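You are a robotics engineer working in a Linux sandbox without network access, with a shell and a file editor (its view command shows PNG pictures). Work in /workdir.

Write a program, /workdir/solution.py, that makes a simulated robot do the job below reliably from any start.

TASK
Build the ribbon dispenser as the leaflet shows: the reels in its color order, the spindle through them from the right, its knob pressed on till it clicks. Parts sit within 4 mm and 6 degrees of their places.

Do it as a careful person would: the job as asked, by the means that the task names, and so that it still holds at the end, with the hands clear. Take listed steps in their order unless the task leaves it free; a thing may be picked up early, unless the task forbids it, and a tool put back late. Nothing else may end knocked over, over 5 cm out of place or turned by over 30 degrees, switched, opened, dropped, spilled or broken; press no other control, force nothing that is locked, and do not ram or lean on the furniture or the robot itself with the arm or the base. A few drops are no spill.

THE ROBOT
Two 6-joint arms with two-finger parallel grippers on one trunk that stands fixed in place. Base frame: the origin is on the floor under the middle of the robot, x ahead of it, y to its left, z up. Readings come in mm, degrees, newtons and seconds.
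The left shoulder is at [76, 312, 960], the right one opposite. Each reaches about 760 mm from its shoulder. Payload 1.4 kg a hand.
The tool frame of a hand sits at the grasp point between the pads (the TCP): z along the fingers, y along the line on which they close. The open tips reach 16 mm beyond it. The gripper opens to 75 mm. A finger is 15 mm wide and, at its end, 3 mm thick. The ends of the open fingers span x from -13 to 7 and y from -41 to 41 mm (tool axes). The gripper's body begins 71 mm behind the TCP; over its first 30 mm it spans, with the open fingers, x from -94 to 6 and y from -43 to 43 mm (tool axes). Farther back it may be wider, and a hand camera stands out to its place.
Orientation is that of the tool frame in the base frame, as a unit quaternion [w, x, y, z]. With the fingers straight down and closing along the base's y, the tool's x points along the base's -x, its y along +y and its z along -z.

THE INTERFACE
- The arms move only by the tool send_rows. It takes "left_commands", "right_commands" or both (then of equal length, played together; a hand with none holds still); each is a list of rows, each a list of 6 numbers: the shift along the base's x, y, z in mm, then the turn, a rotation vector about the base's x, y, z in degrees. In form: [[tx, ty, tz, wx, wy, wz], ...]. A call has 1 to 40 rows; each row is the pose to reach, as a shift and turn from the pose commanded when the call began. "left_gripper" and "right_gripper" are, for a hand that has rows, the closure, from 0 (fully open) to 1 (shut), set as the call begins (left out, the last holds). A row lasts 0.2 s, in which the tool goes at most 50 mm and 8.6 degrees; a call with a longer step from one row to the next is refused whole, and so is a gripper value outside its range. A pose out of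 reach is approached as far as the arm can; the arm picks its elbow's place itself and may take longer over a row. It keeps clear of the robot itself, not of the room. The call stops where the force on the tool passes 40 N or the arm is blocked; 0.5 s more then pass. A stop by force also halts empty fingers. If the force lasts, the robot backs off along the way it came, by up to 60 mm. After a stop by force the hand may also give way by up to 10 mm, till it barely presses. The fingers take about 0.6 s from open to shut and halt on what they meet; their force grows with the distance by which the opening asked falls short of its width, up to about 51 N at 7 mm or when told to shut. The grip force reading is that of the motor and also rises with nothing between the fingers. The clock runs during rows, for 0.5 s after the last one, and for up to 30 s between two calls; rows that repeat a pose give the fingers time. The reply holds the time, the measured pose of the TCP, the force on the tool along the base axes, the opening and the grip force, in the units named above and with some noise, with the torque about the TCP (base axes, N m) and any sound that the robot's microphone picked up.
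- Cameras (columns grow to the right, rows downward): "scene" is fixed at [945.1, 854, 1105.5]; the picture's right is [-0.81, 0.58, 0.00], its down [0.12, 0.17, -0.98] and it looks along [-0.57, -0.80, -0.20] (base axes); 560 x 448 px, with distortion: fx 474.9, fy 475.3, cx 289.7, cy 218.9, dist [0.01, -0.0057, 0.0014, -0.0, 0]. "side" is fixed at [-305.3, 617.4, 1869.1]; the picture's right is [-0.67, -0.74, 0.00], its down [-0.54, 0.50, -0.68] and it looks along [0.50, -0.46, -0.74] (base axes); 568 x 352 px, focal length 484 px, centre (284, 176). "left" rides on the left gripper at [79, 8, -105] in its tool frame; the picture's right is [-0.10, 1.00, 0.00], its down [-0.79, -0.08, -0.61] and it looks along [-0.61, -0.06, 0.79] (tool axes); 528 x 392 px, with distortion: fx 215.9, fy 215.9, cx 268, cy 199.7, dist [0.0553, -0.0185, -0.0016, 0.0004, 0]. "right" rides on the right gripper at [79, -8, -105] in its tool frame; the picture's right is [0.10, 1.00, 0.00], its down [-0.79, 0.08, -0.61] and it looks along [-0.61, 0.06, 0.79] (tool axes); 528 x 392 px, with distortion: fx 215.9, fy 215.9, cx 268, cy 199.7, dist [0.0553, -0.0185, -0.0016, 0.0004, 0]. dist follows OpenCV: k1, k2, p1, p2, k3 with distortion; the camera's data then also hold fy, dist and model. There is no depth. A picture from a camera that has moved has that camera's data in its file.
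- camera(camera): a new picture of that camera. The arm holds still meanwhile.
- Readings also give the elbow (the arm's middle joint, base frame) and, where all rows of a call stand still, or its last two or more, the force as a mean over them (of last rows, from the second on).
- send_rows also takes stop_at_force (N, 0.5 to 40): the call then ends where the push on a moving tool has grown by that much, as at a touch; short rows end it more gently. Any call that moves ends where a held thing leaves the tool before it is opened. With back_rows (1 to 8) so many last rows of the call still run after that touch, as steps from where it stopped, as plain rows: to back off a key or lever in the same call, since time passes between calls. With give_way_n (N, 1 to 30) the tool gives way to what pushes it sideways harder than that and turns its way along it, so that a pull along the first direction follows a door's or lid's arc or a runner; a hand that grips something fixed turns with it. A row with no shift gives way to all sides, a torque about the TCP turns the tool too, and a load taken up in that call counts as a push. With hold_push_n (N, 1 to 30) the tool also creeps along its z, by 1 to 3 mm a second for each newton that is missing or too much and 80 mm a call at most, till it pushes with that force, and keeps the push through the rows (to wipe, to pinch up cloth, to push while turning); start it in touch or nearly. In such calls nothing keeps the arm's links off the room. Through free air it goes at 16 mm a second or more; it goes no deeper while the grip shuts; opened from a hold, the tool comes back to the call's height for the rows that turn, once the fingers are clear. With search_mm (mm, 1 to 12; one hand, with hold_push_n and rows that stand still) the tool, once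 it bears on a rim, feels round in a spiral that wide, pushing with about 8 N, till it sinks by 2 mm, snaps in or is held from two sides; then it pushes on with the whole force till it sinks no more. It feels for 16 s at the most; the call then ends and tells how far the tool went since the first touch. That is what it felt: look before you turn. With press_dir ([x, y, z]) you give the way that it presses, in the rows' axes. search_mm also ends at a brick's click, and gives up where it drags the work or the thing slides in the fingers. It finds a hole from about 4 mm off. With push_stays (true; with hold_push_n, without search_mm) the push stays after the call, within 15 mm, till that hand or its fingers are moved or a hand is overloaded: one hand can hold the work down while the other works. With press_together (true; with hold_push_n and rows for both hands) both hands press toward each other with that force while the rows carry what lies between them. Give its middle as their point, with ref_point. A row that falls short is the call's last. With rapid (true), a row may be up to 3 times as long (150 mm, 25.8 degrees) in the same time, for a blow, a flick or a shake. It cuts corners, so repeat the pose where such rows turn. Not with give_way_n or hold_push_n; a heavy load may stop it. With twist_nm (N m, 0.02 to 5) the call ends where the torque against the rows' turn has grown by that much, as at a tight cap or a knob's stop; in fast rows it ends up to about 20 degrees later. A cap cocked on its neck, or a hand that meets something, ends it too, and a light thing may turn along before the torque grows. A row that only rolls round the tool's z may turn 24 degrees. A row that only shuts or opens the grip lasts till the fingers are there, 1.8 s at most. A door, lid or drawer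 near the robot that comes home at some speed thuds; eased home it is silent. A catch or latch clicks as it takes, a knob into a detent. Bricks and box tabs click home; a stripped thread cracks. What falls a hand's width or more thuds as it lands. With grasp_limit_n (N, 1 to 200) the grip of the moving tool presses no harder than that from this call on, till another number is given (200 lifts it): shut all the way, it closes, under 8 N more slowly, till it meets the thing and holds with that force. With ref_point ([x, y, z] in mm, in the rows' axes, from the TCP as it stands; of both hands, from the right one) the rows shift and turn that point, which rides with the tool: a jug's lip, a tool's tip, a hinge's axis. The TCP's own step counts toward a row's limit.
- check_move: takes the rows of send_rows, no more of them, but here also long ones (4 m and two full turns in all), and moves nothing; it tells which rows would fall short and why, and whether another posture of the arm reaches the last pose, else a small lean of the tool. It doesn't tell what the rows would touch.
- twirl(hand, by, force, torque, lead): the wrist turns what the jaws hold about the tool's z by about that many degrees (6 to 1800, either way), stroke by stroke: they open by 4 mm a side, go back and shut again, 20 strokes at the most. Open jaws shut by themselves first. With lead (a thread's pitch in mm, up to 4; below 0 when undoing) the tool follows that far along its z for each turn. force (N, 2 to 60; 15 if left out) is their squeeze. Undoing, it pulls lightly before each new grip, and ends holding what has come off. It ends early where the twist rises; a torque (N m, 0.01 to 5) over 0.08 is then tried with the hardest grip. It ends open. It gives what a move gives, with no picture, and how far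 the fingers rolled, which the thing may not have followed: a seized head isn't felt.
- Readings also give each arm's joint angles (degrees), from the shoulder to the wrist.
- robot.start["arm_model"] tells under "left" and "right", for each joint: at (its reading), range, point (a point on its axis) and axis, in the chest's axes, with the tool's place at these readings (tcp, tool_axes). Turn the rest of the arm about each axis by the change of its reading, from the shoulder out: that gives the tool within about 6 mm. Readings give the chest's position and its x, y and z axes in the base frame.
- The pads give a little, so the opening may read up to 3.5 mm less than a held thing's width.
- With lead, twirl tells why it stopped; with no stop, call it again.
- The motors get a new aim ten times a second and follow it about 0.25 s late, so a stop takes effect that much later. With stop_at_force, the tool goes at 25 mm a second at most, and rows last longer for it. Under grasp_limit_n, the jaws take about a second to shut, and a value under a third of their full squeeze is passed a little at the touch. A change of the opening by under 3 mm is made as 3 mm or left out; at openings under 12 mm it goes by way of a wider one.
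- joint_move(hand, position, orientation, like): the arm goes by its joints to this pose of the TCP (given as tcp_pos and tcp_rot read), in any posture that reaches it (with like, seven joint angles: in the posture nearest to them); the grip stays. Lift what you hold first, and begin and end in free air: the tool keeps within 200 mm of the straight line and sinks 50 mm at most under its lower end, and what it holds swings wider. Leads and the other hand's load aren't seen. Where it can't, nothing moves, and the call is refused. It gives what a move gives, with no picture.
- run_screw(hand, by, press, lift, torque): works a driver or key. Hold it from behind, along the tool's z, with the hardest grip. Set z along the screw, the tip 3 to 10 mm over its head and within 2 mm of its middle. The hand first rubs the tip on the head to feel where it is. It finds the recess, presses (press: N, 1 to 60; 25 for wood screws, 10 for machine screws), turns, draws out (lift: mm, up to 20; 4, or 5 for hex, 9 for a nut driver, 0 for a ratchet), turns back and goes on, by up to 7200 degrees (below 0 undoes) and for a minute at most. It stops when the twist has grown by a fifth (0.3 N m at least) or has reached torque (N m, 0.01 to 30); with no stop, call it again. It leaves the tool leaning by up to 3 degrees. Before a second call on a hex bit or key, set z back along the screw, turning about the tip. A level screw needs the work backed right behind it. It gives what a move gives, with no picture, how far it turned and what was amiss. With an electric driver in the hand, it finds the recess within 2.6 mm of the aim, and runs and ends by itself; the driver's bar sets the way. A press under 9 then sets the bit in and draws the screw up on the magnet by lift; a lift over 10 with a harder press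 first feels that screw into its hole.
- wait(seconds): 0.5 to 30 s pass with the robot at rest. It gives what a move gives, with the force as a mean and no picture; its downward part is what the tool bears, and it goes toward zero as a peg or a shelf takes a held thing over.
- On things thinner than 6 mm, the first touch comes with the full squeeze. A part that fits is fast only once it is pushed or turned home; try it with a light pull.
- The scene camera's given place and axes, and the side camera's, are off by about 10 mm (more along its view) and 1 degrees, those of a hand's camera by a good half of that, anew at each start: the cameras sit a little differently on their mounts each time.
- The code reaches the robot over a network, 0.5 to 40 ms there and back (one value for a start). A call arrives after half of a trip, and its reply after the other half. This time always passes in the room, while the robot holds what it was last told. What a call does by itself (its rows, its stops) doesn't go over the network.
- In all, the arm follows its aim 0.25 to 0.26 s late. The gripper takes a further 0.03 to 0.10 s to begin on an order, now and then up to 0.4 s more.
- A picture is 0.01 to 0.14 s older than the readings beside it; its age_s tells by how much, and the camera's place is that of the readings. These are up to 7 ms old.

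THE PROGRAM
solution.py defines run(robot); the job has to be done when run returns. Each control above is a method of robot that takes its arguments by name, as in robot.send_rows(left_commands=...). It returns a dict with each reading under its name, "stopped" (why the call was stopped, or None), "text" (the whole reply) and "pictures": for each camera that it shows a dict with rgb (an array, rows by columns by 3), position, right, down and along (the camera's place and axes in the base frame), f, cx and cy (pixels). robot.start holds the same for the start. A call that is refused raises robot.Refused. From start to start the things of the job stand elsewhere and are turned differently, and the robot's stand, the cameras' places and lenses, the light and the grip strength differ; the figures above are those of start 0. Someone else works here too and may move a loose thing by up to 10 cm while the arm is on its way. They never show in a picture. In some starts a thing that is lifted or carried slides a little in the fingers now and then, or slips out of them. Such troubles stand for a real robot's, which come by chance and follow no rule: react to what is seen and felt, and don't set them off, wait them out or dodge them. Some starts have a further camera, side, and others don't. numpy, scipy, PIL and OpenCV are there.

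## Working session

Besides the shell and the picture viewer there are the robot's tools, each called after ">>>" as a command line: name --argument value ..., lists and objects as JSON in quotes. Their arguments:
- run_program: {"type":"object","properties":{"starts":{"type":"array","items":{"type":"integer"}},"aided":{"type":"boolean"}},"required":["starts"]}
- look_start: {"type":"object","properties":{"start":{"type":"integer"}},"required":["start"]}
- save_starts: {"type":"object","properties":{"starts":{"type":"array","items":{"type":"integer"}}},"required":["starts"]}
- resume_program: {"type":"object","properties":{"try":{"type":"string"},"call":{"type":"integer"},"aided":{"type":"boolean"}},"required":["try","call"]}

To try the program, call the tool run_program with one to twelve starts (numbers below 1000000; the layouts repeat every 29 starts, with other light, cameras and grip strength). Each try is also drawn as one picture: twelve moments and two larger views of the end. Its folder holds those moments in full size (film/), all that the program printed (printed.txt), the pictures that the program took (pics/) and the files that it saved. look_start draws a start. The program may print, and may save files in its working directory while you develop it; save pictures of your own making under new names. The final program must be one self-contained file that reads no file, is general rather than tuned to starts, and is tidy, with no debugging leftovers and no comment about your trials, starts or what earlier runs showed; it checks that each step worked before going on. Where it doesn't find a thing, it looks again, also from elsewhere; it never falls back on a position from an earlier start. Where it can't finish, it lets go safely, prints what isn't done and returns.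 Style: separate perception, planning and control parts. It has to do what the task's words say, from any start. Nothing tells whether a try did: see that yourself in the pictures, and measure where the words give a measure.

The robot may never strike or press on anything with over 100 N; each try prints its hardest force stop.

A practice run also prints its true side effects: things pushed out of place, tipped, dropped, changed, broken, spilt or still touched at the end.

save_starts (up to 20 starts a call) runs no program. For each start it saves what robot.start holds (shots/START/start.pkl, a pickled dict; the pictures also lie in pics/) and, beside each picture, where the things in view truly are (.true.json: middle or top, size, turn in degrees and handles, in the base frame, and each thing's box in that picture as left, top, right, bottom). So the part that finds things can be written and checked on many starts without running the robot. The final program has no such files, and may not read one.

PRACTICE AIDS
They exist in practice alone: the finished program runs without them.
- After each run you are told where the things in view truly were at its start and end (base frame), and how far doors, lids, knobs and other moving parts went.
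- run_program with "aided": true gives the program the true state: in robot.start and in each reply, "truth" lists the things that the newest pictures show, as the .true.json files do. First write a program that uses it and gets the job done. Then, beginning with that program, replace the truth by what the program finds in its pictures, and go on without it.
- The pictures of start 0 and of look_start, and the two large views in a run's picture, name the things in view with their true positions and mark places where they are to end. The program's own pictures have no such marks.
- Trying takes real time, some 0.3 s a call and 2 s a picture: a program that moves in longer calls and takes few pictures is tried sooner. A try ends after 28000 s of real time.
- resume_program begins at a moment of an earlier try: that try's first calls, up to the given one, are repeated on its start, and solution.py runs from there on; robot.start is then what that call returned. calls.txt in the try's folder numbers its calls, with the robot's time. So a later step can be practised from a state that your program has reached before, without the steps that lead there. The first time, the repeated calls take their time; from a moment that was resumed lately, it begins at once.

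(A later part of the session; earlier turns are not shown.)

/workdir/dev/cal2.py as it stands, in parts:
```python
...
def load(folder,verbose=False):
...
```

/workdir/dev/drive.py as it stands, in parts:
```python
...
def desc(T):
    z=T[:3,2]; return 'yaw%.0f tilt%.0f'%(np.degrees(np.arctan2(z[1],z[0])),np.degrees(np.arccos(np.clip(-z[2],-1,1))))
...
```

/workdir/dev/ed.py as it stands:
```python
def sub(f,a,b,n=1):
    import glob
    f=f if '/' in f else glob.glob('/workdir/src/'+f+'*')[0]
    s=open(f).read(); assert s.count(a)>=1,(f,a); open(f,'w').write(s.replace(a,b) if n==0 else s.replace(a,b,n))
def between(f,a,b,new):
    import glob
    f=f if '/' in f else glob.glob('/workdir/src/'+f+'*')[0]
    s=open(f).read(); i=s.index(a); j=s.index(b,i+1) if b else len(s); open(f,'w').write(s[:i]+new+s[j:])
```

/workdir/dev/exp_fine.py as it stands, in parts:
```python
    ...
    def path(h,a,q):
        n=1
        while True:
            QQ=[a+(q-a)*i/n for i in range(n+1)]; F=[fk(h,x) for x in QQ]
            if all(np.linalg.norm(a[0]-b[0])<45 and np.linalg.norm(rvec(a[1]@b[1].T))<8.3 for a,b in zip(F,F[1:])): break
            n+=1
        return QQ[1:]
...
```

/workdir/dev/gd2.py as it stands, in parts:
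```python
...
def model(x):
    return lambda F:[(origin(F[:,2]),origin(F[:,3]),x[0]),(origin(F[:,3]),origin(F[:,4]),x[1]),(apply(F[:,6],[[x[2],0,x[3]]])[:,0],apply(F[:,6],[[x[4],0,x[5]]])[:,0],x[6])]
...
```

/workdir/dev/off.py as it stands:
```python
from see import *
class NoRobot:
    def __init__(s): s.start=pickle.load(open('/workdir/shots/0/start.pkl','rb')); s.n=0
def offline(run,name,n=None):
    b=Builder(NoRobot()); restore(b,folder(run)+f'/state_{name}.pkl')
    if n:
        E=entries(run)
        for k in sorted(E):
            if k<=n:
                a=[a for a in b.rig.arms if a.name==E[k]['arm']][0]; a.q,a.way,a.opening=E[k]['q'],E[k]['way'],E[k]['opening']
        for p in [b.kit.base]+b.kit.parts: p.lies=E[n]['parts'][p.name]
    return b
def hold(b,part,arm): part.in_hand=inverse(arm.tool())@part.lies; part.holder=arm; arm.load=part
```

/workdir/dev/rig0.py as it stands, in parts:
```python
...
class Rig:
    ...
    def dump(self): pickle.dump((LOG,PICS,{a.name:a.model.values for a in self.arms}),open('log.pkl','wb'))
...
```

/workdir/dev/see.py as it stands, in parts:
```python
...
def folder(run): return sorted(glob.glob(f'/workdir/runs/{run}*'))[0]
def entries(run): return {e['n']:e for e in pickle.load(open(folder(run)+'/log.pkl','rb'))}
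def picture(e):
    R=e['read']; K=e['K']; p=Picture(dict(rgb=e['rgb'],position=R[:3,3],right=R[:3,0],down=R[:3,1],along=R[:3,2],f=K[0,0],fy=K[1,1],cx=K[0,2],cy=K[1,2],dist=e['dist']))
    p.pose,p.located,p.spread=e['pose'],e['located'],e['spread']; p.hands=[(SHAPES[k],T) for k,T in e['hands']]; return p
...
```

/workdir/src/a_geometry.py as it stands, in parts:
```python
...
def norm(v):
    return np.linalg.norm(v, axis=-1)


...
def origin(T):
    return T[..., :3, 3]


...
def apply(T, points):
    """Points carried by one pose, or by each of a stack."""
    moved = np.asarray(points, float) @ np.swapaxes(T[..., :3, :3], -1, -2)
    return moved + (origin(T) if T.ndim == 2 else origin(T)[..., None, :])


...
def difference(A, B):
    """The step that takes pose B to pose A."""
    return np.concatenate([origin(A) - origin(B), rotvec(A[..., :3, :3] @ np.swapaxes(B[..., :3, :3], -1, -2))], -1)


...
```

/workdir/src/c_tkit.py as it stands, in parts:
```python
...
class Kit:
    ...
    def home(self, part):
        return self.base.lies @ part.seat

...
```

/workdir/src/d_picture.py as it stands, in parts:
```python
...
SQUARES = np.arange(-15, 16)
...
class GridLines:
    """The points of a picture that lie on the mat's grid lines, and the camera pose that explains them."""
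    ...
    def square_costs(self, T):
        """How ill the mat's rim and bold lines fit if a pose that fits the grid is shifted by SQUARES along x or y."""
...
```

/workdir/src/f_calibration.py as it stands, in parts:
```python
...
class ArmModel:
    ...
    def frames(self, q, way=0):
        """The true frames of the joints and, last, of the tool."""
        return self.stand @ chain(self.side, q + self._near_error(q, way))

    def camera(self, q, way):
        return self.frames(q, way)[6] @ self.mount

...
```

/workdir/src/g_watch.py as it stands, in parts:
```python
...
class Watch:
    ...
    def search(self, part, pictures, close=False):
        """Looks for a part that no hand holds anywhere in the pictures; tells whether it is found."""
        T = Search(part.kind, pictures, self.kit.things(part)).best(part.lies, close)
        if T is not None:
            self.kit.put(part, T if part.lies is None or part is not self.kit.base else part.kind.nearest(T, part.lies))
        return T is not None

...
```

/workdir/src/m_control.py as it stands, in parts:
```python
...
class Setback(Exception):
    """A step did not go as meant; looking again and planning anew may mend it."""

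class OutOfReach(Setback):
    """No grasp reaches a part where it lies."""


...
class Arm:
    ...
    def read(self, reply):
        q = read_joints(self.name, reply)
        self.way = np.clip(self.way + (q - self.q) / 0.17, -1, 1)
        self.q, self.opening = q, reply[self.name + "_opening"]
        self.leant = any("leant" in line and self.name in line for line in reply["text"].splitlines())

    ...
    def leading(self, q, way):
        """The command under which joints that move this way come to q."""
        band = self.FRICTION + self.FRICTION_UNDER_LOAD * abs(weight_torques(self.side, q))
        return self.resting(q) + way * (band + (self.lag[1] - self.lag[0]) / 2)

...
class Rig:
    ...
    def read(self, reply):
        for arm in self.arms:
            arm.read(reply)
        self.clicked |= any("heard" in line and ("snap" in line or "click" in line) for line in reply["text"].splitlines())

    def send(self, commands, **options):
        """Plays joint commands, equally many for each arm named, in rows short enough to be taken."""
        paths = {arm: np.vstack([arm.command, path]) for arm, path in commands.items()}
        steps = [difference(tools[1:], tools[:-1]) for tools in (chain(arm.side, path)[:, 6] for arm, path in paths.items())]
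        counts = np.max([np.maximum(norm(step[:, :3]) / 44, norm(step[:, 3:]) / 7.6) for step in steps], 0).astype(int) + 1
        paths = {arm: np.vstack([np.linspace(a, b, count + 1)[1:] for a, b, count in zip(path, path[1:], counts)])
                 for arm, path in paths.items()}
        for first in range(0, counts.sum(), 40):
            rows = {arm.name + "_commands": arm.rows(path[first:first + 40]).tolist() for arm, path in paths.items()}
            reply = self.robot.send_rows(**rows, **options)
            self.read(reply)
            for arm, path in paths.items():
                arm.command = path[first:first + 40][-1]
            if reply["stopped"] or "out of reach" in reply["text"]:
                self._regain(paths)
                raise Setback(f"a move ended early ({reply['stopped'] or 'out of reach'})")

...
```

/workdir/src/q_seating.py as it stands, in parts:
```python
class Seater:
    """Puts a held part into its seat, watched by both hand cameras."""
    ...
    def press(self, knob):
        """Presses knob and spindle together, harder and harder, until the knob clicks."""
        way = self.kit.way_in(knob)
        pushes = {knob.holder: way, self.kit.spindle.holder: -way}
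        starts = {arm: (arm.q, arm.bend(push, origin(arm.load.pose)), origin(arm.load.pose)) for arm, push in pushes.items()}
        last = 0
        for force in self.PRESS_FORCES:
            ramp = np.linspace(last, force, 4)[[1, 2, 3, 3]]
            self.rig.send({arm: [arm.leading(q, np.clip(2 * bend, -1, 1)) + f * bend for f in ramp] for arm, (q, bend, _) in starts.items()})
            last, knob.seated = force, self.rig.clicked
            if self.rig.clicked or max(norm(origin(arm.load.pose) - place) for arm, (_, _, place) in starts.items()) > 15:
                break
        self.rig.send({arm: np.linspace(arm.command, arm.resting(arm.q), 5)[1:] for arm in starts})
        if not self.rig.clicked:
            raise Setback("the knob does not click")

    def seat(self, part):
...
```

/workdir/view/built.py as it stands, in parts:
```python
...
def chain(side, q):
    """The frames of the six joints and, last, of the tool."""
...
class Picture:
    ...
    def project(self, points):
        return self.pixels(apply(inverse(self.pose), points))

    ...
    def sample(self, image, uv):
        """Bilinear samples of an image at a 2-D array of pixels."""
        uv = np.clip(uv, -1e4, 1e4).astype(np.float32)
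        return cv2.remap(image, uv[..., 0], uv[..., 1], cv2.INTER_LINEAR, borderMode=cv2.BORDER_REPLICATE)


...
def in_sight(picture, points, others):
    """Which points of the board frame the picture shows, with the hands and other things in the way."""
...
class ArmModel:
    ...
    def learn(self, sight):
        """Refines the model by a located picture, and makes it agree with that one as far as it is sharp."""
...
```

```bash
cd /workdir; grep -l "blocked" runs/03*/full.txt; cat > dev/t.py <<'E'
from off import *
import re
rows=[]
for d in sorted(glob.glob('/workdir/runs/03[3-9]*')):
    if not os.path.exists(d+'/state_7.pkl'): continue
    L=open(d+'/full.txt').read().splitlines()
    ev=[(i,l) for i,l in enumerate(L) if 'heard: snap' in l or 'was blocked' in l and l.startswith(' ')]
    if not ev: continue
    M=pickle.load(open(d+'/moves.pkl','rb')); b=offline(d.split('/')[-1],'7')
    for i,l in ev:
        n=int(re.search(r'\[(\d+)\]',l)[1]); m=[int(re.search(r'\[(\d+)\]',x)[1]) for x in L[:i] if 'line ->' in x][-1]
        f=Seater.PRESS_FORCES[n-m-1]; out=[]
        for a,push,pt in zip(b.rig.arms,(-EY,EY),(b.kit.knob,b.kit.spindle)):
            a.q=[x for x in M if x['name']==a.name and x['n']<n][-1]['end']
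            bend=a.bend(push,origin(b.kit.home(pt))); c=a.leading(a.q,np.clip(2*bend,-1,1))+f*bend
            x=difference(chain(a.side,c)[6],chain(a.side,a.q)[6]); out+=[norm(x[:3]),norm(x[3:]),abs(c-a.q).max()]
        rows.append((out[3],d[-11:],f,np.round(out),'BLOCKED' if 'blocked' in l else ''))
for r in sorted(rows,key=lambda r:-r[0])[:12]: print(*r[1:])
print('left'); 
for r in sorted(rows,key=lambda r:-r[3][0])[:4]: print(*r[1:])
E
python3 dev/t.py
```

```text
runs/034_start13/full.txt
runs/039_start42/full.txt
034_start13 22 [132.  22.  16. 144.  27.  21.] BLOCKED
034_start13 22 [133.  22.  16. 144.  28.  21.] BLOCKED
036_start14 18 [ 84.  16.  12. 121.  25.  18.] 
037_start14 18 [ 87.  19.  13. 121.  25.  18.] 
035_start13 18 [103.  18.  11. 121.  25.  18.] 
039_start42 18 [101.  18.  11. 120.  25.  17.] BLOCKED
034_start13 18 [104.  19.  12. 119.  25.  18.] 
/035_start2 18 [ 82.  17.  11. 119.  25.  17.] 
039_start55 18 [ 87.  17.  11. 118.  25.  17.] 
038_start20 18 [ 87.  17.  11. 116.  25.  17.] 
037_start20 18 [ 83.  14.  10. 115.  25.  18.] 
038_start16 22 [ 80.  20.  14. 113.  24.  20.] 
left
034_start13 22 [133.  22.  16. 144.  28.  21.] BLOCKED
034_start13 22 [132.  22.  16. 144.  27.  21.] BLOCKED
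036_start24 18 [119.  21.  12. 104.  21.  14.] 
/034_start8 18 [118.  21.  13. 106.  22.  14.] 
```

```bash
cd /workdir; cat > dev/t.py <<'E'
from ed import *
sub('m_','''class OutOfReach(Setback):''','''class Blocked(Setback):
    """The robot ended a call because a tool stayed far behind its command."""


class OutOfReach(Setback):''')
sub('m_','''                raise Setback(f"a move ended early ({reply['stopped'] or 'out of reach'})")''','''                reason = reply["stopped"] or "out of reach"
                raise (Blocked if "blocked" in reason else Setback)(f"a move ended early ({reason})")''')
sub('q_','''            self.rig.send({arm: [arm.leading(q, np.clip(2 * bend, -1, 1)) + f * bend for f in ramp] for arm, (q, bend, _) in starts.items()})
            last, knob.seated = force, self.rig.clicked
''','''            try:
                self.rig.send({arm: [arm.leading(q, np.clip(2 * bend, -1, 1)) + f * bend for f in ramp] for arm, (q, bend, _) in starts.items()})
                last = force
            except Blocked:
                last = 0
            finally:
                knob.seated = self.rig.clicked
''')
E
python3 dev/t.py; sed -n '/== saved 1/,$p' runs/039_start47/full.txt | cut -c1-175 | head -60
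```

```text
== saved 1 call 195 t 358 real 355
[195] PLAN red reel: right w56 yaw19 tilt0 air to left w22 at [-100.0 84.9 194.3] cost 0.7  0.8s
   [198] red reel NOT SURE
   [198] red reel moved [0.2 -19.8 0.0 -0.0 0.0 -4.0]
red reel: the red reel is 20 mm and 0 degrees from where it was
   [209] red reel NOT SURE
   [212] red reel at [-36.8 -207.0 11.0]
   [218] red reel moved [-0.1 0.2 -0.0 0.0 -0.0 -29.6]
[218] PLAN red reel: right w56 yaw43 tilt0 air to left w22 at [-90.6 -28.9 101.6] cost 0.7  0.8s
   [224] grasped, opening 55.0
   [226] red reel held moved [4.9 0.0 0.1 0.8 0.8 -0.0]
   [241] grasped, opening 21.8
[242] PLAN red reel: left w22 yaw-36 tilt65 direct cost 0.0  0.1s
   [252] red reel held NOT SURE
red reel: the red reel is not seen where it should be
   [261] red reel held NOT SURE
   [278] red reel NOT SURE
   [281] red reel at [-96.8 323.1 28.0]
[287] PLAN red reel: left w22 yaw59 tilt48 direct cost 0.0  0.1s
   [295] grasped, opening 21.8
   [304] red reel held NOT SURE
red reel: the red reel is not seen where it should be
   [313] red reel held NOT SURE
   [321] red reel moved [-3.1 -5.1 -0.2 0.1 0.3 0.2]
   [330] red reel moved [-0.3 -0.3 -0.0 33.0 57.6 167.1]
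[330] PLAN red reel: left w22 yaw60 tilt2 direct cost 0.0  0.1s
   [338] grasped, opening 21.8
   [340] red reel held moved [1.1 2.7 -1.0 -0.1 -0.2 0.3]
   [348] red reel held NOT SURE
red reel: the red reel is not seen where it should be
   [357] red reel held NOT SURE
   [365] red reel moved [1.0 2.8 0.0 0.2 0.3 0.5]
[373] PLAN red reel: left w22 yaw60 tilt30 direct cost 0.0  0.1s
   [381] grasped, opening 21.8
   [390] red reel held NOT SURE
red reel: the red reel is not seen where it should be
   [400] red reel held NOT SURE
   [408] red reel moved [-2.6 -2.1 -0.8 -0.0 -0.0 0.6]
   [418] red reel NOT SURE
   [421] red reel NOT SURE
   [424] red reel at [-100.2 318.7 28.0]
[431] PLAN red reel: left w22 yaw61 tilt41 direct cost 0.0  0.1s
   [440] grasped, opening 21.8
   [449] red reel held NOT SURE
red reel: the red reel is not seen where it should be
   [459] red reel held NOT SURE
   [475] red reel moved [-0.2 0.0 -0.0 -26.9 -46.6 171.7]
[475] PLAN red reel: left w22 yaw60 tilt20 direct cost 0.0  0.2s
   [485] grasped, opening 21.8
   [494] red reel held NOT SURE
red reel: the red reel is not seen where it should be
   [504] red reel held NOT SURE
   [512] red reel moved [2.4 -0.9 0.8 -0.1 0.0 -0.1]
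   [521] red reel moved [-0.1 -0.0 -0.0 -5.5 -14.9 -0.2]
[521] PLAN red reel: left w22 yaw-20 tilt46 direct cost 0.0  0.1s
   [528] grasped, opening 21.8
   [537] red reel held NOT SURE
red reel: the red reel is not seen where it should be
GIVEUP too many setbacks with the red reel
   [547] red reel moved [-9.2 4.3 -0.2 -0.0 0.0 0.5]
```

```bash
cd /workdir; sed -n '1,/== saved 1/p' runs/039_start47/full.txt | cut -c1-165 | tail -n +10 | head -50; RAW=1 S=260 C=6 python3 dev/see.py 039_start47 red 60 242 251 252 256 259 261
```

```text
   [40] spindle at [-105.5 -99.9 16.0]
   [40] knob at [-156.0 -212.1 10.0]
== saved survey call 40 t 78 real 138
[40] PLAN right post: left w12 yaw-0 tilt40 mat to right w12 at [-60.0 120.0 48.0] cost 0.0  1.5s
   [49] grasped, opening 11.5
[59] PLAN right post: right w12 yaw-20 tilt50 direct cost 0.0  0.1s
   [68] grasped, opening 11.5
   [77] right post held moved [1.6 -0.1 -2.3 -0.2 -2.1 -0.2]
   [77] measured tips [3.1 0.8 55.6 3.1 0.9 56.5] turn [-0.4 -1.9 0.2] base [-0.4 -0.1 -0.1]
   [88] aimed in 11, J2, hover 2.1 tips [0.0 0.6 15.9 0.0 1.0 16.1] turn [-0.7 -0.3 0.8] aside [0.0 0.0 0.0]
   [94] measured tips [0.4 -0.2 16.5 0.4 0.1 16.7] turn [-0.7 -0.4 0.6] base [0.3 0.3 0.0]
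   [104] aimed in 10, J2, hover 5.0 tips [0.7 -0.3 15.8 0.7 -0.3 16.2] turn [0.0 -0.9 -0.1] aside [0.0 0.0 0.0]
   [105] line -> tips [-0.3 -0.3 6.9 -0.3 -0.3 6.9] turn [-0.2 0.0 -0.1] F [-1.4 -0.2 -0.6]
   [106] line -> tips [-0.2 -0.1 0.1 -0.2 -0.1 0.0] turn [-0.2 0.1 -0.0] F [-2.0 -0.2 0.7]
[111] SEATED right post tips [-0.3 0.1 0.2 -0.3 0.1 0.1] turn [0.1 0.1 -0.0] base [0.1 0.1 -0.1]
== saved 0 call 111 t 219 real 229
[111] PLAN left post: left w12 yaw-0 tilt50 direct cost 0.0  0.1s
   [119] grasped, opening 11.5
   [130] base NOT SURE
left post: the base is not seen where it should be
   [140] base moved [-0.1 -19.8 0.0 0.0 0.0 -0.1]
[140] PLAN left post: left w12 yaw-1 tilt50 direct cost 0.0  0.1s
   [149] left post held NOT SURE
left post: the left post is not seen where it should be
   [160] left post held moved [10.4 -1.3 -1.1 0.1 -5.1 -1.2]
[160] PLAN left post: left w12 yaw-0 tilt50 direct cost 0.0  0.1s
   [169] base moved [-3.4 -0.0 0.0 0.0 0.0 0.3]
   [169] left post held moved [11.1 -0.4 -13.5 -0.1 -2.4 -0.5]
   [169] measured tips [15.4 -0.7 46.8 15.4 -1.1 47.9] turn [-0.2 -2.3 -1.1] base [-3.4 -0.0 0.3]
   [174] aimed in 5, J2, hover 3.9 tips [-0.0 0.4 16.1 -0.0 0.1 15.9] turn [-0.0 0.3 -0.6] aside [0.0 0.0 0.0]
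   [180] base moved [3.5 0.3 -0.0 -0.0 -0.0 -0.1]
   [180] measured tips [-3.1 1.8 18.6 -3.1 1.9 18.4] turn [0.2 0.5 0.2] base [3.5 0.3 -0.1]
   [188] aimed in 8, J2, hover 4.0 tips [-0.1 0.1 16.0 -0.1 -0.2 16.0] turn [-0.2 -0.1 -0.5] aside [0.0 0.0 0.0]
   [189] line -> tips [0.8 -0.3 6.7 0.8 -0.2 6.7] turn [0.0 -0.2 0.1] F [-2.5 3.0 -0.1]
   [190] line -> tips [1.6 0.4 -0.2 1.6 0.5 -0.2] turn [0.1 -0.1 0.1] F [0.9 0.2 0.6]
[195] SEATED left post tips [-0.1 0.1 0.1 -0.1 0.1 0.0] turn [0.2 0.1 -0.0] base [0.5 -19.7 0.0]
== saved 1 call 195 t 358 real 355Traceback (most recent call last):
  File "/workdir/dev/see.py", line 14, in <module>
    e=E[int(n)]; p=picture(e); T=e['parts'][names[0]]
      ~^^^^^^^^
KeyError: 256
```

```bash
cd /workdir; cat > dev/t.py <<'E'
from off import *
run='039_start47'; M=pickle.load(open(folder(run)+'/moves.pkl','rb')); b=offline(run,'0'); E=entries(run)
for m in M:
    if 111<m['n']<=140:
        a=[a for a in b.rig.arms if a.name==m['name']][0]; T=a.model.frames(m['end'])[6]
        print(m['n'],m['name'],len(m['path']),'tool',f1(origin(T)),desc(T),'miss',f1(difference(T,a.model.frames(m['path'][-1])[6])))
for n,e in E.items():
    if 108<n<=170:
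        a=[a for a in b.rig.arms if a.name==e['arm']][0]
        print(n,e['arm'],e['located'],f1(difference(e['pose'],a.model.camera(e['q'],e['way']))))
E
python3 dev/t.py; cat src/f_calibration.py | sed -n 1,121p
```

```text
114 left 22 tool [56.6 279.1 92.1] yaw-0 tilt50 miss [-0.3 -1.0 -1.5 -0.3 0.2 0.2]
116 left 8 tool [89.3 280.5 62.8] yaw-0 tilt50 miss [-1.1 0.4 -1.7 0.1 0.3 0.1]
118 left 1 tool [89.7 279.9 63.5] yaw-0 tilt50 miss [-1.0 -0.9 -0.5 -0.0 0.2 -0.0]
120 left 6 tool [88.0 280.3 89.1] yaw-0 tilt49 miss [-1.7 0.9 -4.4 0.2 0.6 0.0]
123 right 31 tool [-218.8 -287.9 269.3] yaw2 tilt15 miss [-0.7 0.9 -0.4 0.1 0.2 -0.1]
125 left 13 tool [40.4 83.3 126.2] yaw-1 tilt50 miss [-0.9 0.9 -4.1 0.2 0.6 -0.1]
128 right 18 tool [-1.4 -93.2 192.4] yaw75 tilt42 miss [1.6 -1.1 0.8 -0.2 -0.4 -0.0]
134 right 18 tool [-219.0 -288.2 269.2] yaw3 tilt15 miss [-0.9 0.7 -0.4 0.2 0.2 0.1]
136 right 21 tool [24.0 -87.3 119.7] yaw13 tilt33 miss [0.8 -0.6 -0.6 0.0 -0.0 -0.3]
139 right 29 tool [17.2 -89.0 169.1] yaw60 tilt24 miss [0.1 0.3 1.8 0.0 -0.2 -0.1]
110 right True [-0.0 -0.0 0.0 -0.0 0.0 0.0]
111 left True [0.0 0.0 0.0 0.0 -0.0 0.0]
115 left True [-0.0 0.4 0.2 0.0 0.0 0.1]
117 left True [-0.0 -0.7 0.5 0.1 0.0 0.0]
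121 left True [0.2 0.1 0.3 0.1 0.1 0.0]
129 left True [-7.3 1.2 0.2 0.1 -0.0 -1.0]
130 right True [9.4 1.0 -0.3 0.2 0.1 -1.0]
137 right True [10.1 2.4 -0.0 -0.0 -0.0 -1.0]
140 right True [9.8 0.0 -0.4 0.2 0.0 -0.8]
148 left True [-6.6 1.3 -0.2 0.2 0.0 -0.7]
149 right True [9.6 0.5 -0.1 0.1 0.1 -0.9]
154 left True [-6.8 1.4 0.1 0.2 0.0 -0.8]
157 right True [9.1 0.5 -0.0 0.0 -0.1 -1.0]
160 right True [10.4 4.2 -0.7 0.0 -0.1 -1.0]
168 left True [-6.9 1.6 0.5 0.1 0.1 -0.9]
169 right True [9.1 1.8 1.0 -0.1 0.0 -0.9]
def nominal_mount(side):
    """A hand camera's pose in its tool frame, as the robot's data sheet has it."""
    return pose([79.4, 7.6 * side, -105], frame([-0.6095, -0.0598 * side, 0.7905], [-0.7868, -0.0772 * side, -0.6124]))


# A picture with the arm's joint readings, and the way that each joint last moved.
Sight = namedtuple("Sight", "q way picture")


class ArmModel:
    """Where an arm's camera and fingers truly are over the board for its joint readings, learnt from located pictures.

    The unknowns are the robot's stand, the camera's mount, and each joint's offset, sag under weight and play.
    """

    PRIOR = np.array([[300, 300, 60, 1, 1, 3], [5, 5, 8, 0.7, 0.7, 0.7], [2, 2, 2, 4, 2, 2], [0.5] * 6, [0.2] * 6], float)
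    NOISE = np.repeat([0.4, 0.1], 3)
    ANY_SQUARE = np.array([1e3, 1e3, 0, 0, 0, 0])

    def __init__(self, side):
        self.side, self.first_stand = side, pose([-490, 40, -749])
        self.values = np.zeros((5, 6))
        self.samples = []
        self.local = (np.zeros(6), np.zeros(6))
        self._derive()

    def _derive(self):
        self.stand = nudged(np.eye(4), self.values[0]) @ self.first_stand
        self.mount = nominal_mount(self.side) @ nudged(np.eye(4), self.values[1])

    def _joint_error(self, q, way):
        return self.values[2] + self.values[3] * weight_torques(self.side, q) + self.values[4] * way

    def _near_error(self, q, way):
        """The joints' error, with what the newest picture left unexplained for postures near its own."""
        at, rest = self.local
        return self._joint_error(q, way) + rest * np.exp(-((q - at) ** 2).sum(-1, keepdims=True) / 800)

    def frames(self, q, way=0):
        """The true frames of the joints and, last, of the tool."""
        return self.stand @ chain(self.side, q + self._near_error(q, way))

    def camera(self, q, way):
        return self.frames(q, way)[6] @ self.mount

    def joints_for(self, tool, way=0):
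        """The readings at which the tool truly has these poses."""
        true = joints_for(self.side, inverse(self.stand) @ tool)[0]
        return true - self._near_error(true - self._joint_error(true, way), way)

    def room(self, tool):
        """By how many degrees the joints stay within their range at these poses, both truly and as they read."""
        true, room = joints_for(self.side, inverse(self.stand) @ tool)
        return np.minimum(room, joint_room(true - self._joint_error(np.array([0, 20, 110, 0, 90, 0.0]), 0)))

    def _jacobian(self, q, way):
        frames = self.stand @ chain(self.side, q + self._joint_error(q, way))
        camera = frames[:, 6] @ self.mount
        at, own = origin(camera)[:, None], np.swapaxes(camera[:, :3, :3], 1, 2)
        joints = twist(*joint_lines(self.side, frames), at)
        board = np.broadcast_to(np.eye(3), own.shape)
        columns = [np.concatenate([board, 0 * board], -1), twist(0 * at, board, at), np.concatenate([own, 0 * own], -1),
                   twist(at, own, at + 0 * own), joints, joints * weight_torques(self.side, q)[..., None], joints * way[..., None]]
        return camera, np.swapaxes(np.concatenate(columns, 1), 1, 2)

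    def _sample(self, sight, doubt=0):
        return sight.q, sight.way, sight.picture.pose, np.hypot(self.NOISE, 3 * sight.picture.spread) + doubt

    def _refit(self):
        q, way, seen, noise = map(np.array, zip(*self.samples))
        prior = 1 / self.PRIOR.ravel()
        for round_ in range(4):
            camera, J = self._jacobian(q, way)
            miss = difference(seen, camera) / noise
            trust = (1 + (miss ** 2).mean(1) / 9 * (round_ > 1)) ** -0.5
            A = np.vstack([(J * (trust[:, None] / noise)[..., None]).reshape(-1, 30), np.diag(prior)])
            b = np.r_[(miss * trust[:, None]).ravel(), -prior * self.values.ravel()]
            self.values = self.values + np.linalg.lstsq(A, b, rcond=None)[0].reshape(5, 6)
            self._derive()

    def calibrate(self, sights):
        """Learns the arm from its first pictures: from their lean and height, then from their squares, one by one.

        Gives the costs of the whole squares by which the board may still be miscounted.
        """
        grids = {}
        for k, sight in 2 * list(enumerate(sights)):
            if k not in grids:
                lines = locate(sight.picture, self.camera(sight.q, sight.way), 7.5 if len(grids) < 3 else 3.0)
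                if sight.picture.located:
                    grids[k] = lines
                    self.samples.append(self._sample(sight, self.ANY_SQUARE))
                    self._refit()
        for row, k in enumerate(grids):
            sights[k].picture.pose = on_nearest_square(sights[k].picture.pose, self.camera(sights[k].q, sights[k].way))
            self.samples[row] = self._sample(sights[k])
            self._refit()
        return sum(np.minimum(lines.square_costs(lines.picture.pose), 60) for lines in grids.values())

    def shift_board(self, shift):
        self.first_stand = shifted(self.first_stand, shift)
        self.samples = [(q, way, shifted(camera, shift), noise) for q, way, camera, noise in self.samples]
        self._refit()

    def learn(self, sight):
        """Refines the model by a located picture, and makes it agree with that one as far as it is sharp."""
        self.samples = [s for s in self.samples if abs(s[0] - sight.q).max() > 2 or abs(s[1] - sight.way).max() > 0.5]
        self.samples = self.samples[-120:] + [self._sample(sight)]
        self._refit()
        true = joints_for(self.side, inverse(self.stand) @ sight.picture.pose @ inverse(self.mount))[0]
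        self.local = (sight.q, true - sight.q - self._joint_error(sight.q, sight.way))


def agree_on_squares(models, costs):
    """The shifts of the two arms' boards that fit the mat's rim and bold lines best and put both on one trunk."""
    apart = np.subtract(*(apply(model.stand, [60, 0, 960]) for model in models))
    shifts = np.zeros((2, 3))
    for axis in (0, 1):
        total = costs[0][axis][:, None] + costs[1][axis] + ((apart[axis] + GRID * (SQUARES[:, None] - SQUARES)) / 10) ** 2
        shifts[:, axis] = GRID * SQUARES[list(np.unravel_index(np.argmin(total), total.shape))]
    return shifts
```

```bash
cd /workdir; sed -n 95,236p src/d_picture.py; cat > dev/t.py <<'E'
from off import *
R=[]
for d in sorted(glob.glob('/workdir/runs/03[6-9]*')):
    run=d.split('/')[-1]
    if not os.path.exists(d+'/state_survey.pkl'): continue
    b=offline(run,'survey'); n0=pickle.load(open(d+'/state_survey.pkl','rb'))['n']; A={a.name:a for a in b.rig.arms}
    for n,e in entries(run).items():
        if n>n0 and e['located']:
            m=A[e['arm']].model; x=difference(e['pose'],m.camera(e['q'],e['way'])); R.append((run,n,norm(x[:2]),abs(x[2]),norm(x[3:5]),abs(x[5]),norm(e['spread'][:2])))
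            m.learn(Sight(e['q'],e['way'],types.SimpleNamespace(pose=e['pose'],spread=e['spread'])))
pickle.dump(R,open('/tmp/resid.pkl','wb'))
G=[r for r in R if r[0]!='039_start47']; V=np.array([r[2:] for r in G]); print(len(V)); print(np.percentile(V,[50,90,99,99.9,100],axis=0).round(2))
for r in sorted(G,key=lambda r:-r[2])[:12]: print(r[0],r[1],np.round(r[2:],1))
E
python3 dev/t.py
```

```text
        return cv2.dilate(mask, np.ones((3, 3), np.uint8)) > 0

    def sample(self, image, uv):
        """Bilinear samples of an image at a 2-D array of pixels."""
        uv = np.clip(uv, -1e4, 1e4).astype(np.float32)
        return cv2.remap(image, uv[..., 0], uv[..., 1], cv2.INTER_LINEAR, borderMode=cv2.BORDER_REPLICATE)


class GridLines:
    """The points of a picture that lie on the mat's grid lines, and the camera pose that explains them."""

    def __init__(self, picture):
        self.picture = picture
        mask = cv2.erode(picture.mat.astype(np.uint8), np.ones((5, 5), np.uint8)) > 0
        mask[:3] = mask[-3:] = mask[:, :3] = mask[:, -3:] = False
        grey = np.log(picture.rgb.astype(np.float32).mean(2) + 12)
        gx, gy, xx, yy, xy = (gaussian_filter(grey, 1.0, order=o) for o in ((0, 1), (1, 0), (0, 2), (2, 0), (1, 1)))
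        bend = (xx + yy) / 2 - np.hypot((xx - yy) / 2, xy)
        across = 0.5 * np.arctan2(-2 * gaussian_filter(xy, 1.2), -gaussian_filter(xx - yy, 1.2))
        nx, ny = np.cos(across), np.sin(across)
        offset = -(gx * nx + gy * ny) / np.minimum(bend, -1e-6)
        noise = self._noise(gaussian_filter(grey, 3.0), abs(xy), mask)
        keep = mask & (bend < -3 * noise) & (abs(offset * nx) <= 0.55) & (abs(offset * ny) <= 0.55)
        _, labels, stats, _ = cv2.connectedComponentsWithStats(keep.astype(np.uint8))
        keep &= stats[labels, cv2.CC_STAT_AREA] >= 4
        v, u = np.nonzero(keep)
        uv, normal = np.c_[u + (offset * nx)[keep], v + (offset * ny)[keep]], np.c_[nx[keep], ny[keep]]
        self.strength, self.certainty = -bend[keep], np.clip(-bend[keep] / noise[keep] - 2.5, 0.5, 3)
        self.ray = picture.rays(uv)
        self.beside = picture.rays(uv + normal)
        self.plane = unit(np.cross(self.ray, picture.rays(uv + normal[:, ::-1] * [-1, 1])))

    @staticmethod
    def _noise(light, grain, mask):
        """The grain at each pixel, which is stronger in the shade."""
        if mask.sum() < 500:
            return np.ones_like(light)
        order = np.argsort(light[mask])
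        bands = np.split(order, (len(order) * np.array([0.08, 0.2, 0.4, 0.7])).astype(int))
        return 1.48 * np.interp(light, *([np.median(image[mask][band]) for band in bands] for image in (light, grain)))

    def _sorted(self, T, every=1):
        """Points sharp enough to use: index, the coordinate that their line fixes, and mm per pixel."""
        R = T[:3, :3]
        d, e, m = self.ray[::every] @ R.T, self.beside[::every] @ R.T, abs(self.plane[::every] @ R.T)
        axis = (m[:, 0] < m[:, 1]).astype(int)
        rows = np.arange(len(d))
        step = e[rows, axis] / np.minimum(e[:, 2], -1e-3) - d[rows, axis] / np.minimum(d[:, 2], -1e-3)
        coarse = np.maximum(abs(step) * T[2, 3], 0.05)
        use = (d[:, 2] < -0.15) & (m[rows, 1 - axis] < 0.3) & (coarse < 3.5)
        return rows[use] * every, axis[use], coarse[use]

    def refine(self, T, tolerances, every=1):
        """Pulls the pose onto the nearest lines. Gives it with the number and share of points that fit and its spread."""
        index, axis, coarse = self._sorted(T, every)
        if len(index) < 60:
            return T, 0, 0.0, np.full(6, 99.0)
        rows = np.arange(len(index))
        for tolerance in tolerances:
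            d = self.ray[index] @ T[:3, :3].T
            reach = d * (T[2, 3] / -np.minimum(d[:, 2], -0.05))[:, None]
            place = (T[:3, 3] + reach)[rows, axis]
            miss = (place - GRID * np.round(place / GRID)) / coarse
            slope = np.eye(3)[axis]
            slope[:, 2] = -d[rows, axis] / np.minimum(d[:, 2], -0.05)
            J = np.c_[slope, np.radians(np.cross(reach, slope))] / coarse[:, None]
            weight = 1 / (1 + (miss / tolerance) ** 2) ** 2
            H = J.T @ (J * weight[:, None]) + np.eye(6) * 0.01
            T = nudged(T, -np.linalg.solve(H, J.T @ (weight * miss)))
        fits = abs(miss) < 0.8
        return T, int(fits.sum()) * every, np.average(fits, weights=self.certainty[index]), 0.35 * np.sqrt(np.diag(np.linalg.inv(H)))

    def lock(self, T, lean):
        """Searches leans and heights round the pose for the one under which the lines come out evenly spaced."""
        index, axis, coarse = self._sorted(T)
        if len(index) < 150:
            return []
        near = np.argsort(coarse)[:max(150, int(0.6 * len(index)))]
        near = near[::max(1, len(near) // 500)]
        index, axis = index[near], axis[near]
        rows = np.arange(len(index))
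        heights = T[2, 3] + np.arange(-8 * lean, 8 * lean, 1.5)
        found = []
        for a in np.arange(-lean, lean + 0.1, 1.5):
            for b in np.arange(-lean, lean + 0.1, 1.5):
                R = rot([a, b, 0]) @ T[:3, :3]
                m = self.plane[index] @ R.T
                R = rot(-EZ * np.degrees(np.angle(np.sum(np.exp(4j * np.arctan2(m[:, 1], m[:, 0]))))) / 4) @ R
                d = self.ray[index] @ R.T
                waves = np.exp(2j * np.pi / GRID * heights[:, None] * (d[rows, axis] / -np.minimum(d[:, 2], -0.05)))
                sums = np.stack([waves[:, axis == k].sum(1) for k in (0, 1)], 1)
                best = np.argmax(abs(sums).sum(1))
                xy = -np.angle(sums[best]) * GRID / (2 * np.pi)
                xy += GRID * np.round((T[:2, 3] - xy) / GRID)
                found.append((abs(sums[best]).sum(), pose([*xy, heights[best]], R)))
        found.sort(key=lambda f: -f[0])
        return [f[1] for f in found[:6]]

    def square_costs(self, T):
        """How ill the mat's rim and bold lines fit if a pose that fits the grid is shifted by SQUARES along x or y."""
        picture = self.picture
        index, axis, coarse = self._sorted(T)
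        d = self.ray[index] @ T[:3, :3].T
        place = (T[:3, 3] + d * (T[2, 3] / -d[:, 2])[:, None])[:, :2]
        v, u = np.mgrid[2:picture.height:4, 2:picture.width:4].reshape(2, -1)
        d = picture.rays(np.c_[u, v]) @ T[:3, :3].T
        steep = d[:, 2] < -0.28
        floor = (T[:3, 3] + d[steep] * (T[2, 3] / -d[steep, 2:]))[:, :2]
        green = floor[cv2.erode(picture.mat.astype(np.uint8), np.ones((5, 5), np.uint8))[v, u][steep] > 0]
        costs = []
        for k in (0, 1):
            mine = (axis == k) & (coarse < 2.2)
            line = np.round(place[mine, k] / GRID).astype(int)
            strength = np.log(self.strength[index][mine])
            strength = strength - (np.median(strength) if len(strength) else 0)
            bold = [strength[line % 5 == r].sum() / ((line % 5 == r).sum() + 30) for r in range(5)]
            costs.append([150 * np.mean(abs(green[:, k] + s * GRID) > MAT_HALF[k] + 2)
                          + 150 * np.mean(abs(place[:, k] + s * GRID) > GRID_HALF[k] + 3)
                          - 15 * bold[(BOLD_LINE[k] - s) % 5] for s in SQUARES])
        return np.array(costs)


def on_nearest_square(T, guess):
    """Of the poses whole squares from T, which fit the grid as well, the one nearest the guess."""
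    return shifted(T, GRID * np.round((origin(guess) - origin(T)) / GRID) * [1, 1, 0])


def locate(picture, guess, lean=3.0):
    """Sets the picture's pose over the board from the grid, or to the guess where it shows too little of that."""
    lines = GridLines(picture)
    tight = (1.0, 0.7, 0.6, 0.5, 0.5)
    T, count, share, spread = lines.refine(guess, (4, 3, 2, 1.5, 1.2) + tight)
    if share < 0.7:
        tries = [lines.refine(start, (2, 2, 1.5, 1.2) + tight, every=3) for start in lines.lock(guess, lean)]
        tries = [found for found in tries if found[0][2, 3] > 0.6 * guess[2, 3]]
        if tries:
            T, count, share, spread = lines.refine(max(tries, key=lambda t: t[2])[0], tight)
    away = difference(T, guess)
    picture.located = count >= 250 and share >= 0.6 and max(spread[:3]) < 0.8 and abs(away[2]) < 5 * lean and norm(away[3:]) < 1.8 * lean
    picture.pose = on_nearest_square(T, guess) if picture.located else guess
    picture.spread, picture.grid_fit = spread, (count, share)
    return lines
5485
[[0.48 0.21 0.09 0.05 0.09]
 [1.16 0.66 0.19 0.14 0.22]
 [2.17 1.6  0.35 0.27 0.42]
 [3.32 2.63 0.58 0.47 0.78]
 [5.04 4.59 0.79 0.6  0.95]]
039_start29 577 [5.  0.2 0.4 0.5 0.5]
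037_start24 197 [3.7 0.3 0.8 0.  0.8]
036_start7 93 [3.6 1.8 0.3 0.1 0.3]
037_start21 552 [3.5 1.  0.1 0.  0. ]
037_start21 397 [3.4 0.7 0.1 0.2 0.1]
036_start16 109 [3.3 2.1 0.3 0.1 0.3]
037_start21 95 [3.3 1.7 0.1 0.  0.2]
037_start27 112 [3.3 0.3 0.2 0.1 0.2]
039_start37 641 [3.3 0.3 0.4 0.1 0.5]
037_start10 58 [3.2 2.6 0.2 0.1 0.2]
038_start6 419 [3.2 0.5 0.2 0.2 0.8]
037_start21 547 [3.1 0.5 0.2 0.1 0.1]
```

```bash
cd /workdir; grep -n "^SQUARES\|^GRID\|^BOLD" src/d_picture.py; cat > dev/t.py <<'E'
from off import *
rng=np.random.default_rng(0); out=[]
for run in ['039_start29','039_start38','039_start37','039_start35','039_start55','039_start53','038_start22','038_start20']:
    E=entries(run); ns=[n for n,e in E.items() if n>45 and e['located']]
    for n in rng.choice(ns,20,replace=False):
        p=picture(E[n]); c=GridLines(p).square_costs(p.pose); z=list(SQUARES).index(0)
        out.append([min(np.delete(c[k]-c[k][z],z)[abs(np.delete(SQUARES,z))<=2]) for k in(0,1)])
out=np.array(out); print(np.percentile(out,[0,2,5,10,25,50],axis=0).round(1))
E=entries('039_start47')
for n in(121,129,130,137):
    p=picture(E[n]); c=GridLines(p).square_costs(p.pose); z=list(SQUARES).index(0); print(n,(c-c[:,z:z+1])[:,z-2:z+3].round(1).tolist())
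E
python3 dev/t.py
```

```text
8:GRID = 20.0
9:GRID_HALF = np.array([140.0, 400.0])
10:BOLD_LINE = (2, 0)
12:SQUARES = np.arange(-15, 16)
[[-5.1 -8.7]
 [-1.1 -8. ]
 [-0.2 -4.7]
 [ 2.3 -0.2]
 [ 7.   3. ]
 [10.7  6.2]]
121 [[3.3, -1.3, 0.0, 42.5, 80.0], [7.8, 10.4, 0.0, 18.6, 39.2]]
129 [[1.3, 1.7, 0.0, -2.1, 73.4], [8.2, 10.5, 0.0, 5.9, 2.4]]
130 [[54.1, 32.8, 0.0, 42.7, 65.7], [-3.0, -3.6, 0.0, -3.5, -1.7]]
137 [[5.3, 5.4, 0.0, 31.0, 52.8], [1.4, 0.2, 0.0, -8.1, -0.8]]
```

```bash
cd /workdir; grep -n "def in_sight" -A10 src/*.py | cut -d- -f3- ; cat > dev/t.py <<'E'
from off import *
rng=np.random.default_rng(0); out=[]
shifts=GRID*np.mgrid[-3:4,-3:4,0:1].reshape(3,-1).T
def recount(p,things):
    points=np.vstack([apply(T,s.skin) for s,T in things]); points=points[in_sight(p,points,[])]
    if len(points)<30: return None,0
    mat=p.mat.astype(np.float32)
    bare=np.array([p.sample(mat,p.project(points-s)[None]).mean() for s in shifts])+norm(shifts)/4000
    o=np.argsort(bare); return shifts[o[0]][:2],bare[o[1]]-bare[o[0]]
def things(e): return [(BY[k].shape,T) for k,T in e['parts'].items() if T is not None]+[(s,np.eye(4)) for s in FIXTURES]
for run in ['039_start29','039_start38','039_start37','039_start35','039_start55','039_start53','038_start22','038_start20']:
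    E=entries(run); ns=[n for n,e in E.items() if n>45 and e['located']]
    for n in rng.choice(ns,25,replace=False):
        s,m=recount(picture(E[n]),things(E[n])); out.append(m)
        if s is None or s.any(): print(run,n,s,'%.3f'%m)
print(np.percentile(out,[5,25,50]))
E=entries('039_start47')
for n in(121,129,130,137): print(n,recount(picture(E[n]),things(E[121])))
E
python3 dev/t.py
```

```text
src/e_fitting.py:1:def in_sight(picture, points, others):
    """Which points of the board frame the picture shows, with the hands and other things in the way."""
    local = apply(inverse(picture.pose), points)
    shown = (local[:, 2] > 20) & (norm(local[:, :2]) < 1.7 * local[:, 2]) & picture.inside(picture.pixels(local), 4)
    for shape, T in list(others) + picture.hands:
        if shown.any():
            back = inverse(T)
            shown[shown] = ~shape.hides(apply(back, origin(picture.pose)), apply(back, points[shown]), 1.5)
    return shown


039_start29 414 [  0. -40.] 0.000
039_start38 410 [-20.   0.] 0.010
039_start38 390 [-20.   0.] 0.004
039_start37 666 [-20.  20.] 0.002
039_start37 407 [-40.   0.] 0.002
039_start37 559 [  0. -20.] 0.000
039_start37 363 [  0. -20.] 0.021
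039_start37 144 [-60.  40.] 0.010
039_start35 266 [-20.   0.] 0.001
039_start55 382 [-20.   0.] 0.001
039_start55 374 [-40.   0.] 0.001
039_start53 453 [60. 20.] 0.002
039_start53 408 [-20.   0.] 0.002
039_start53 588 [60.  0.] 0.003
039_start53 435 [-20.   0.] 0.004
038_start20 531 [-20.  60.] 0.005
038_start20 544 [ 0. 40.] 0.002
038_start20 527 [-20.  60.] 0.002
[0.   0.01 0.03]
121 (array([0., 0.]), np.float64(0.010271084257401527))
129 (array([20., 20.]), np.float64(0.0002884820977253344))
130 (array([ 0., 20.]), np.float64(0.04548827826976776))
137 (array([ 0., 20.]), np.float64(0.03388381645083428))
```

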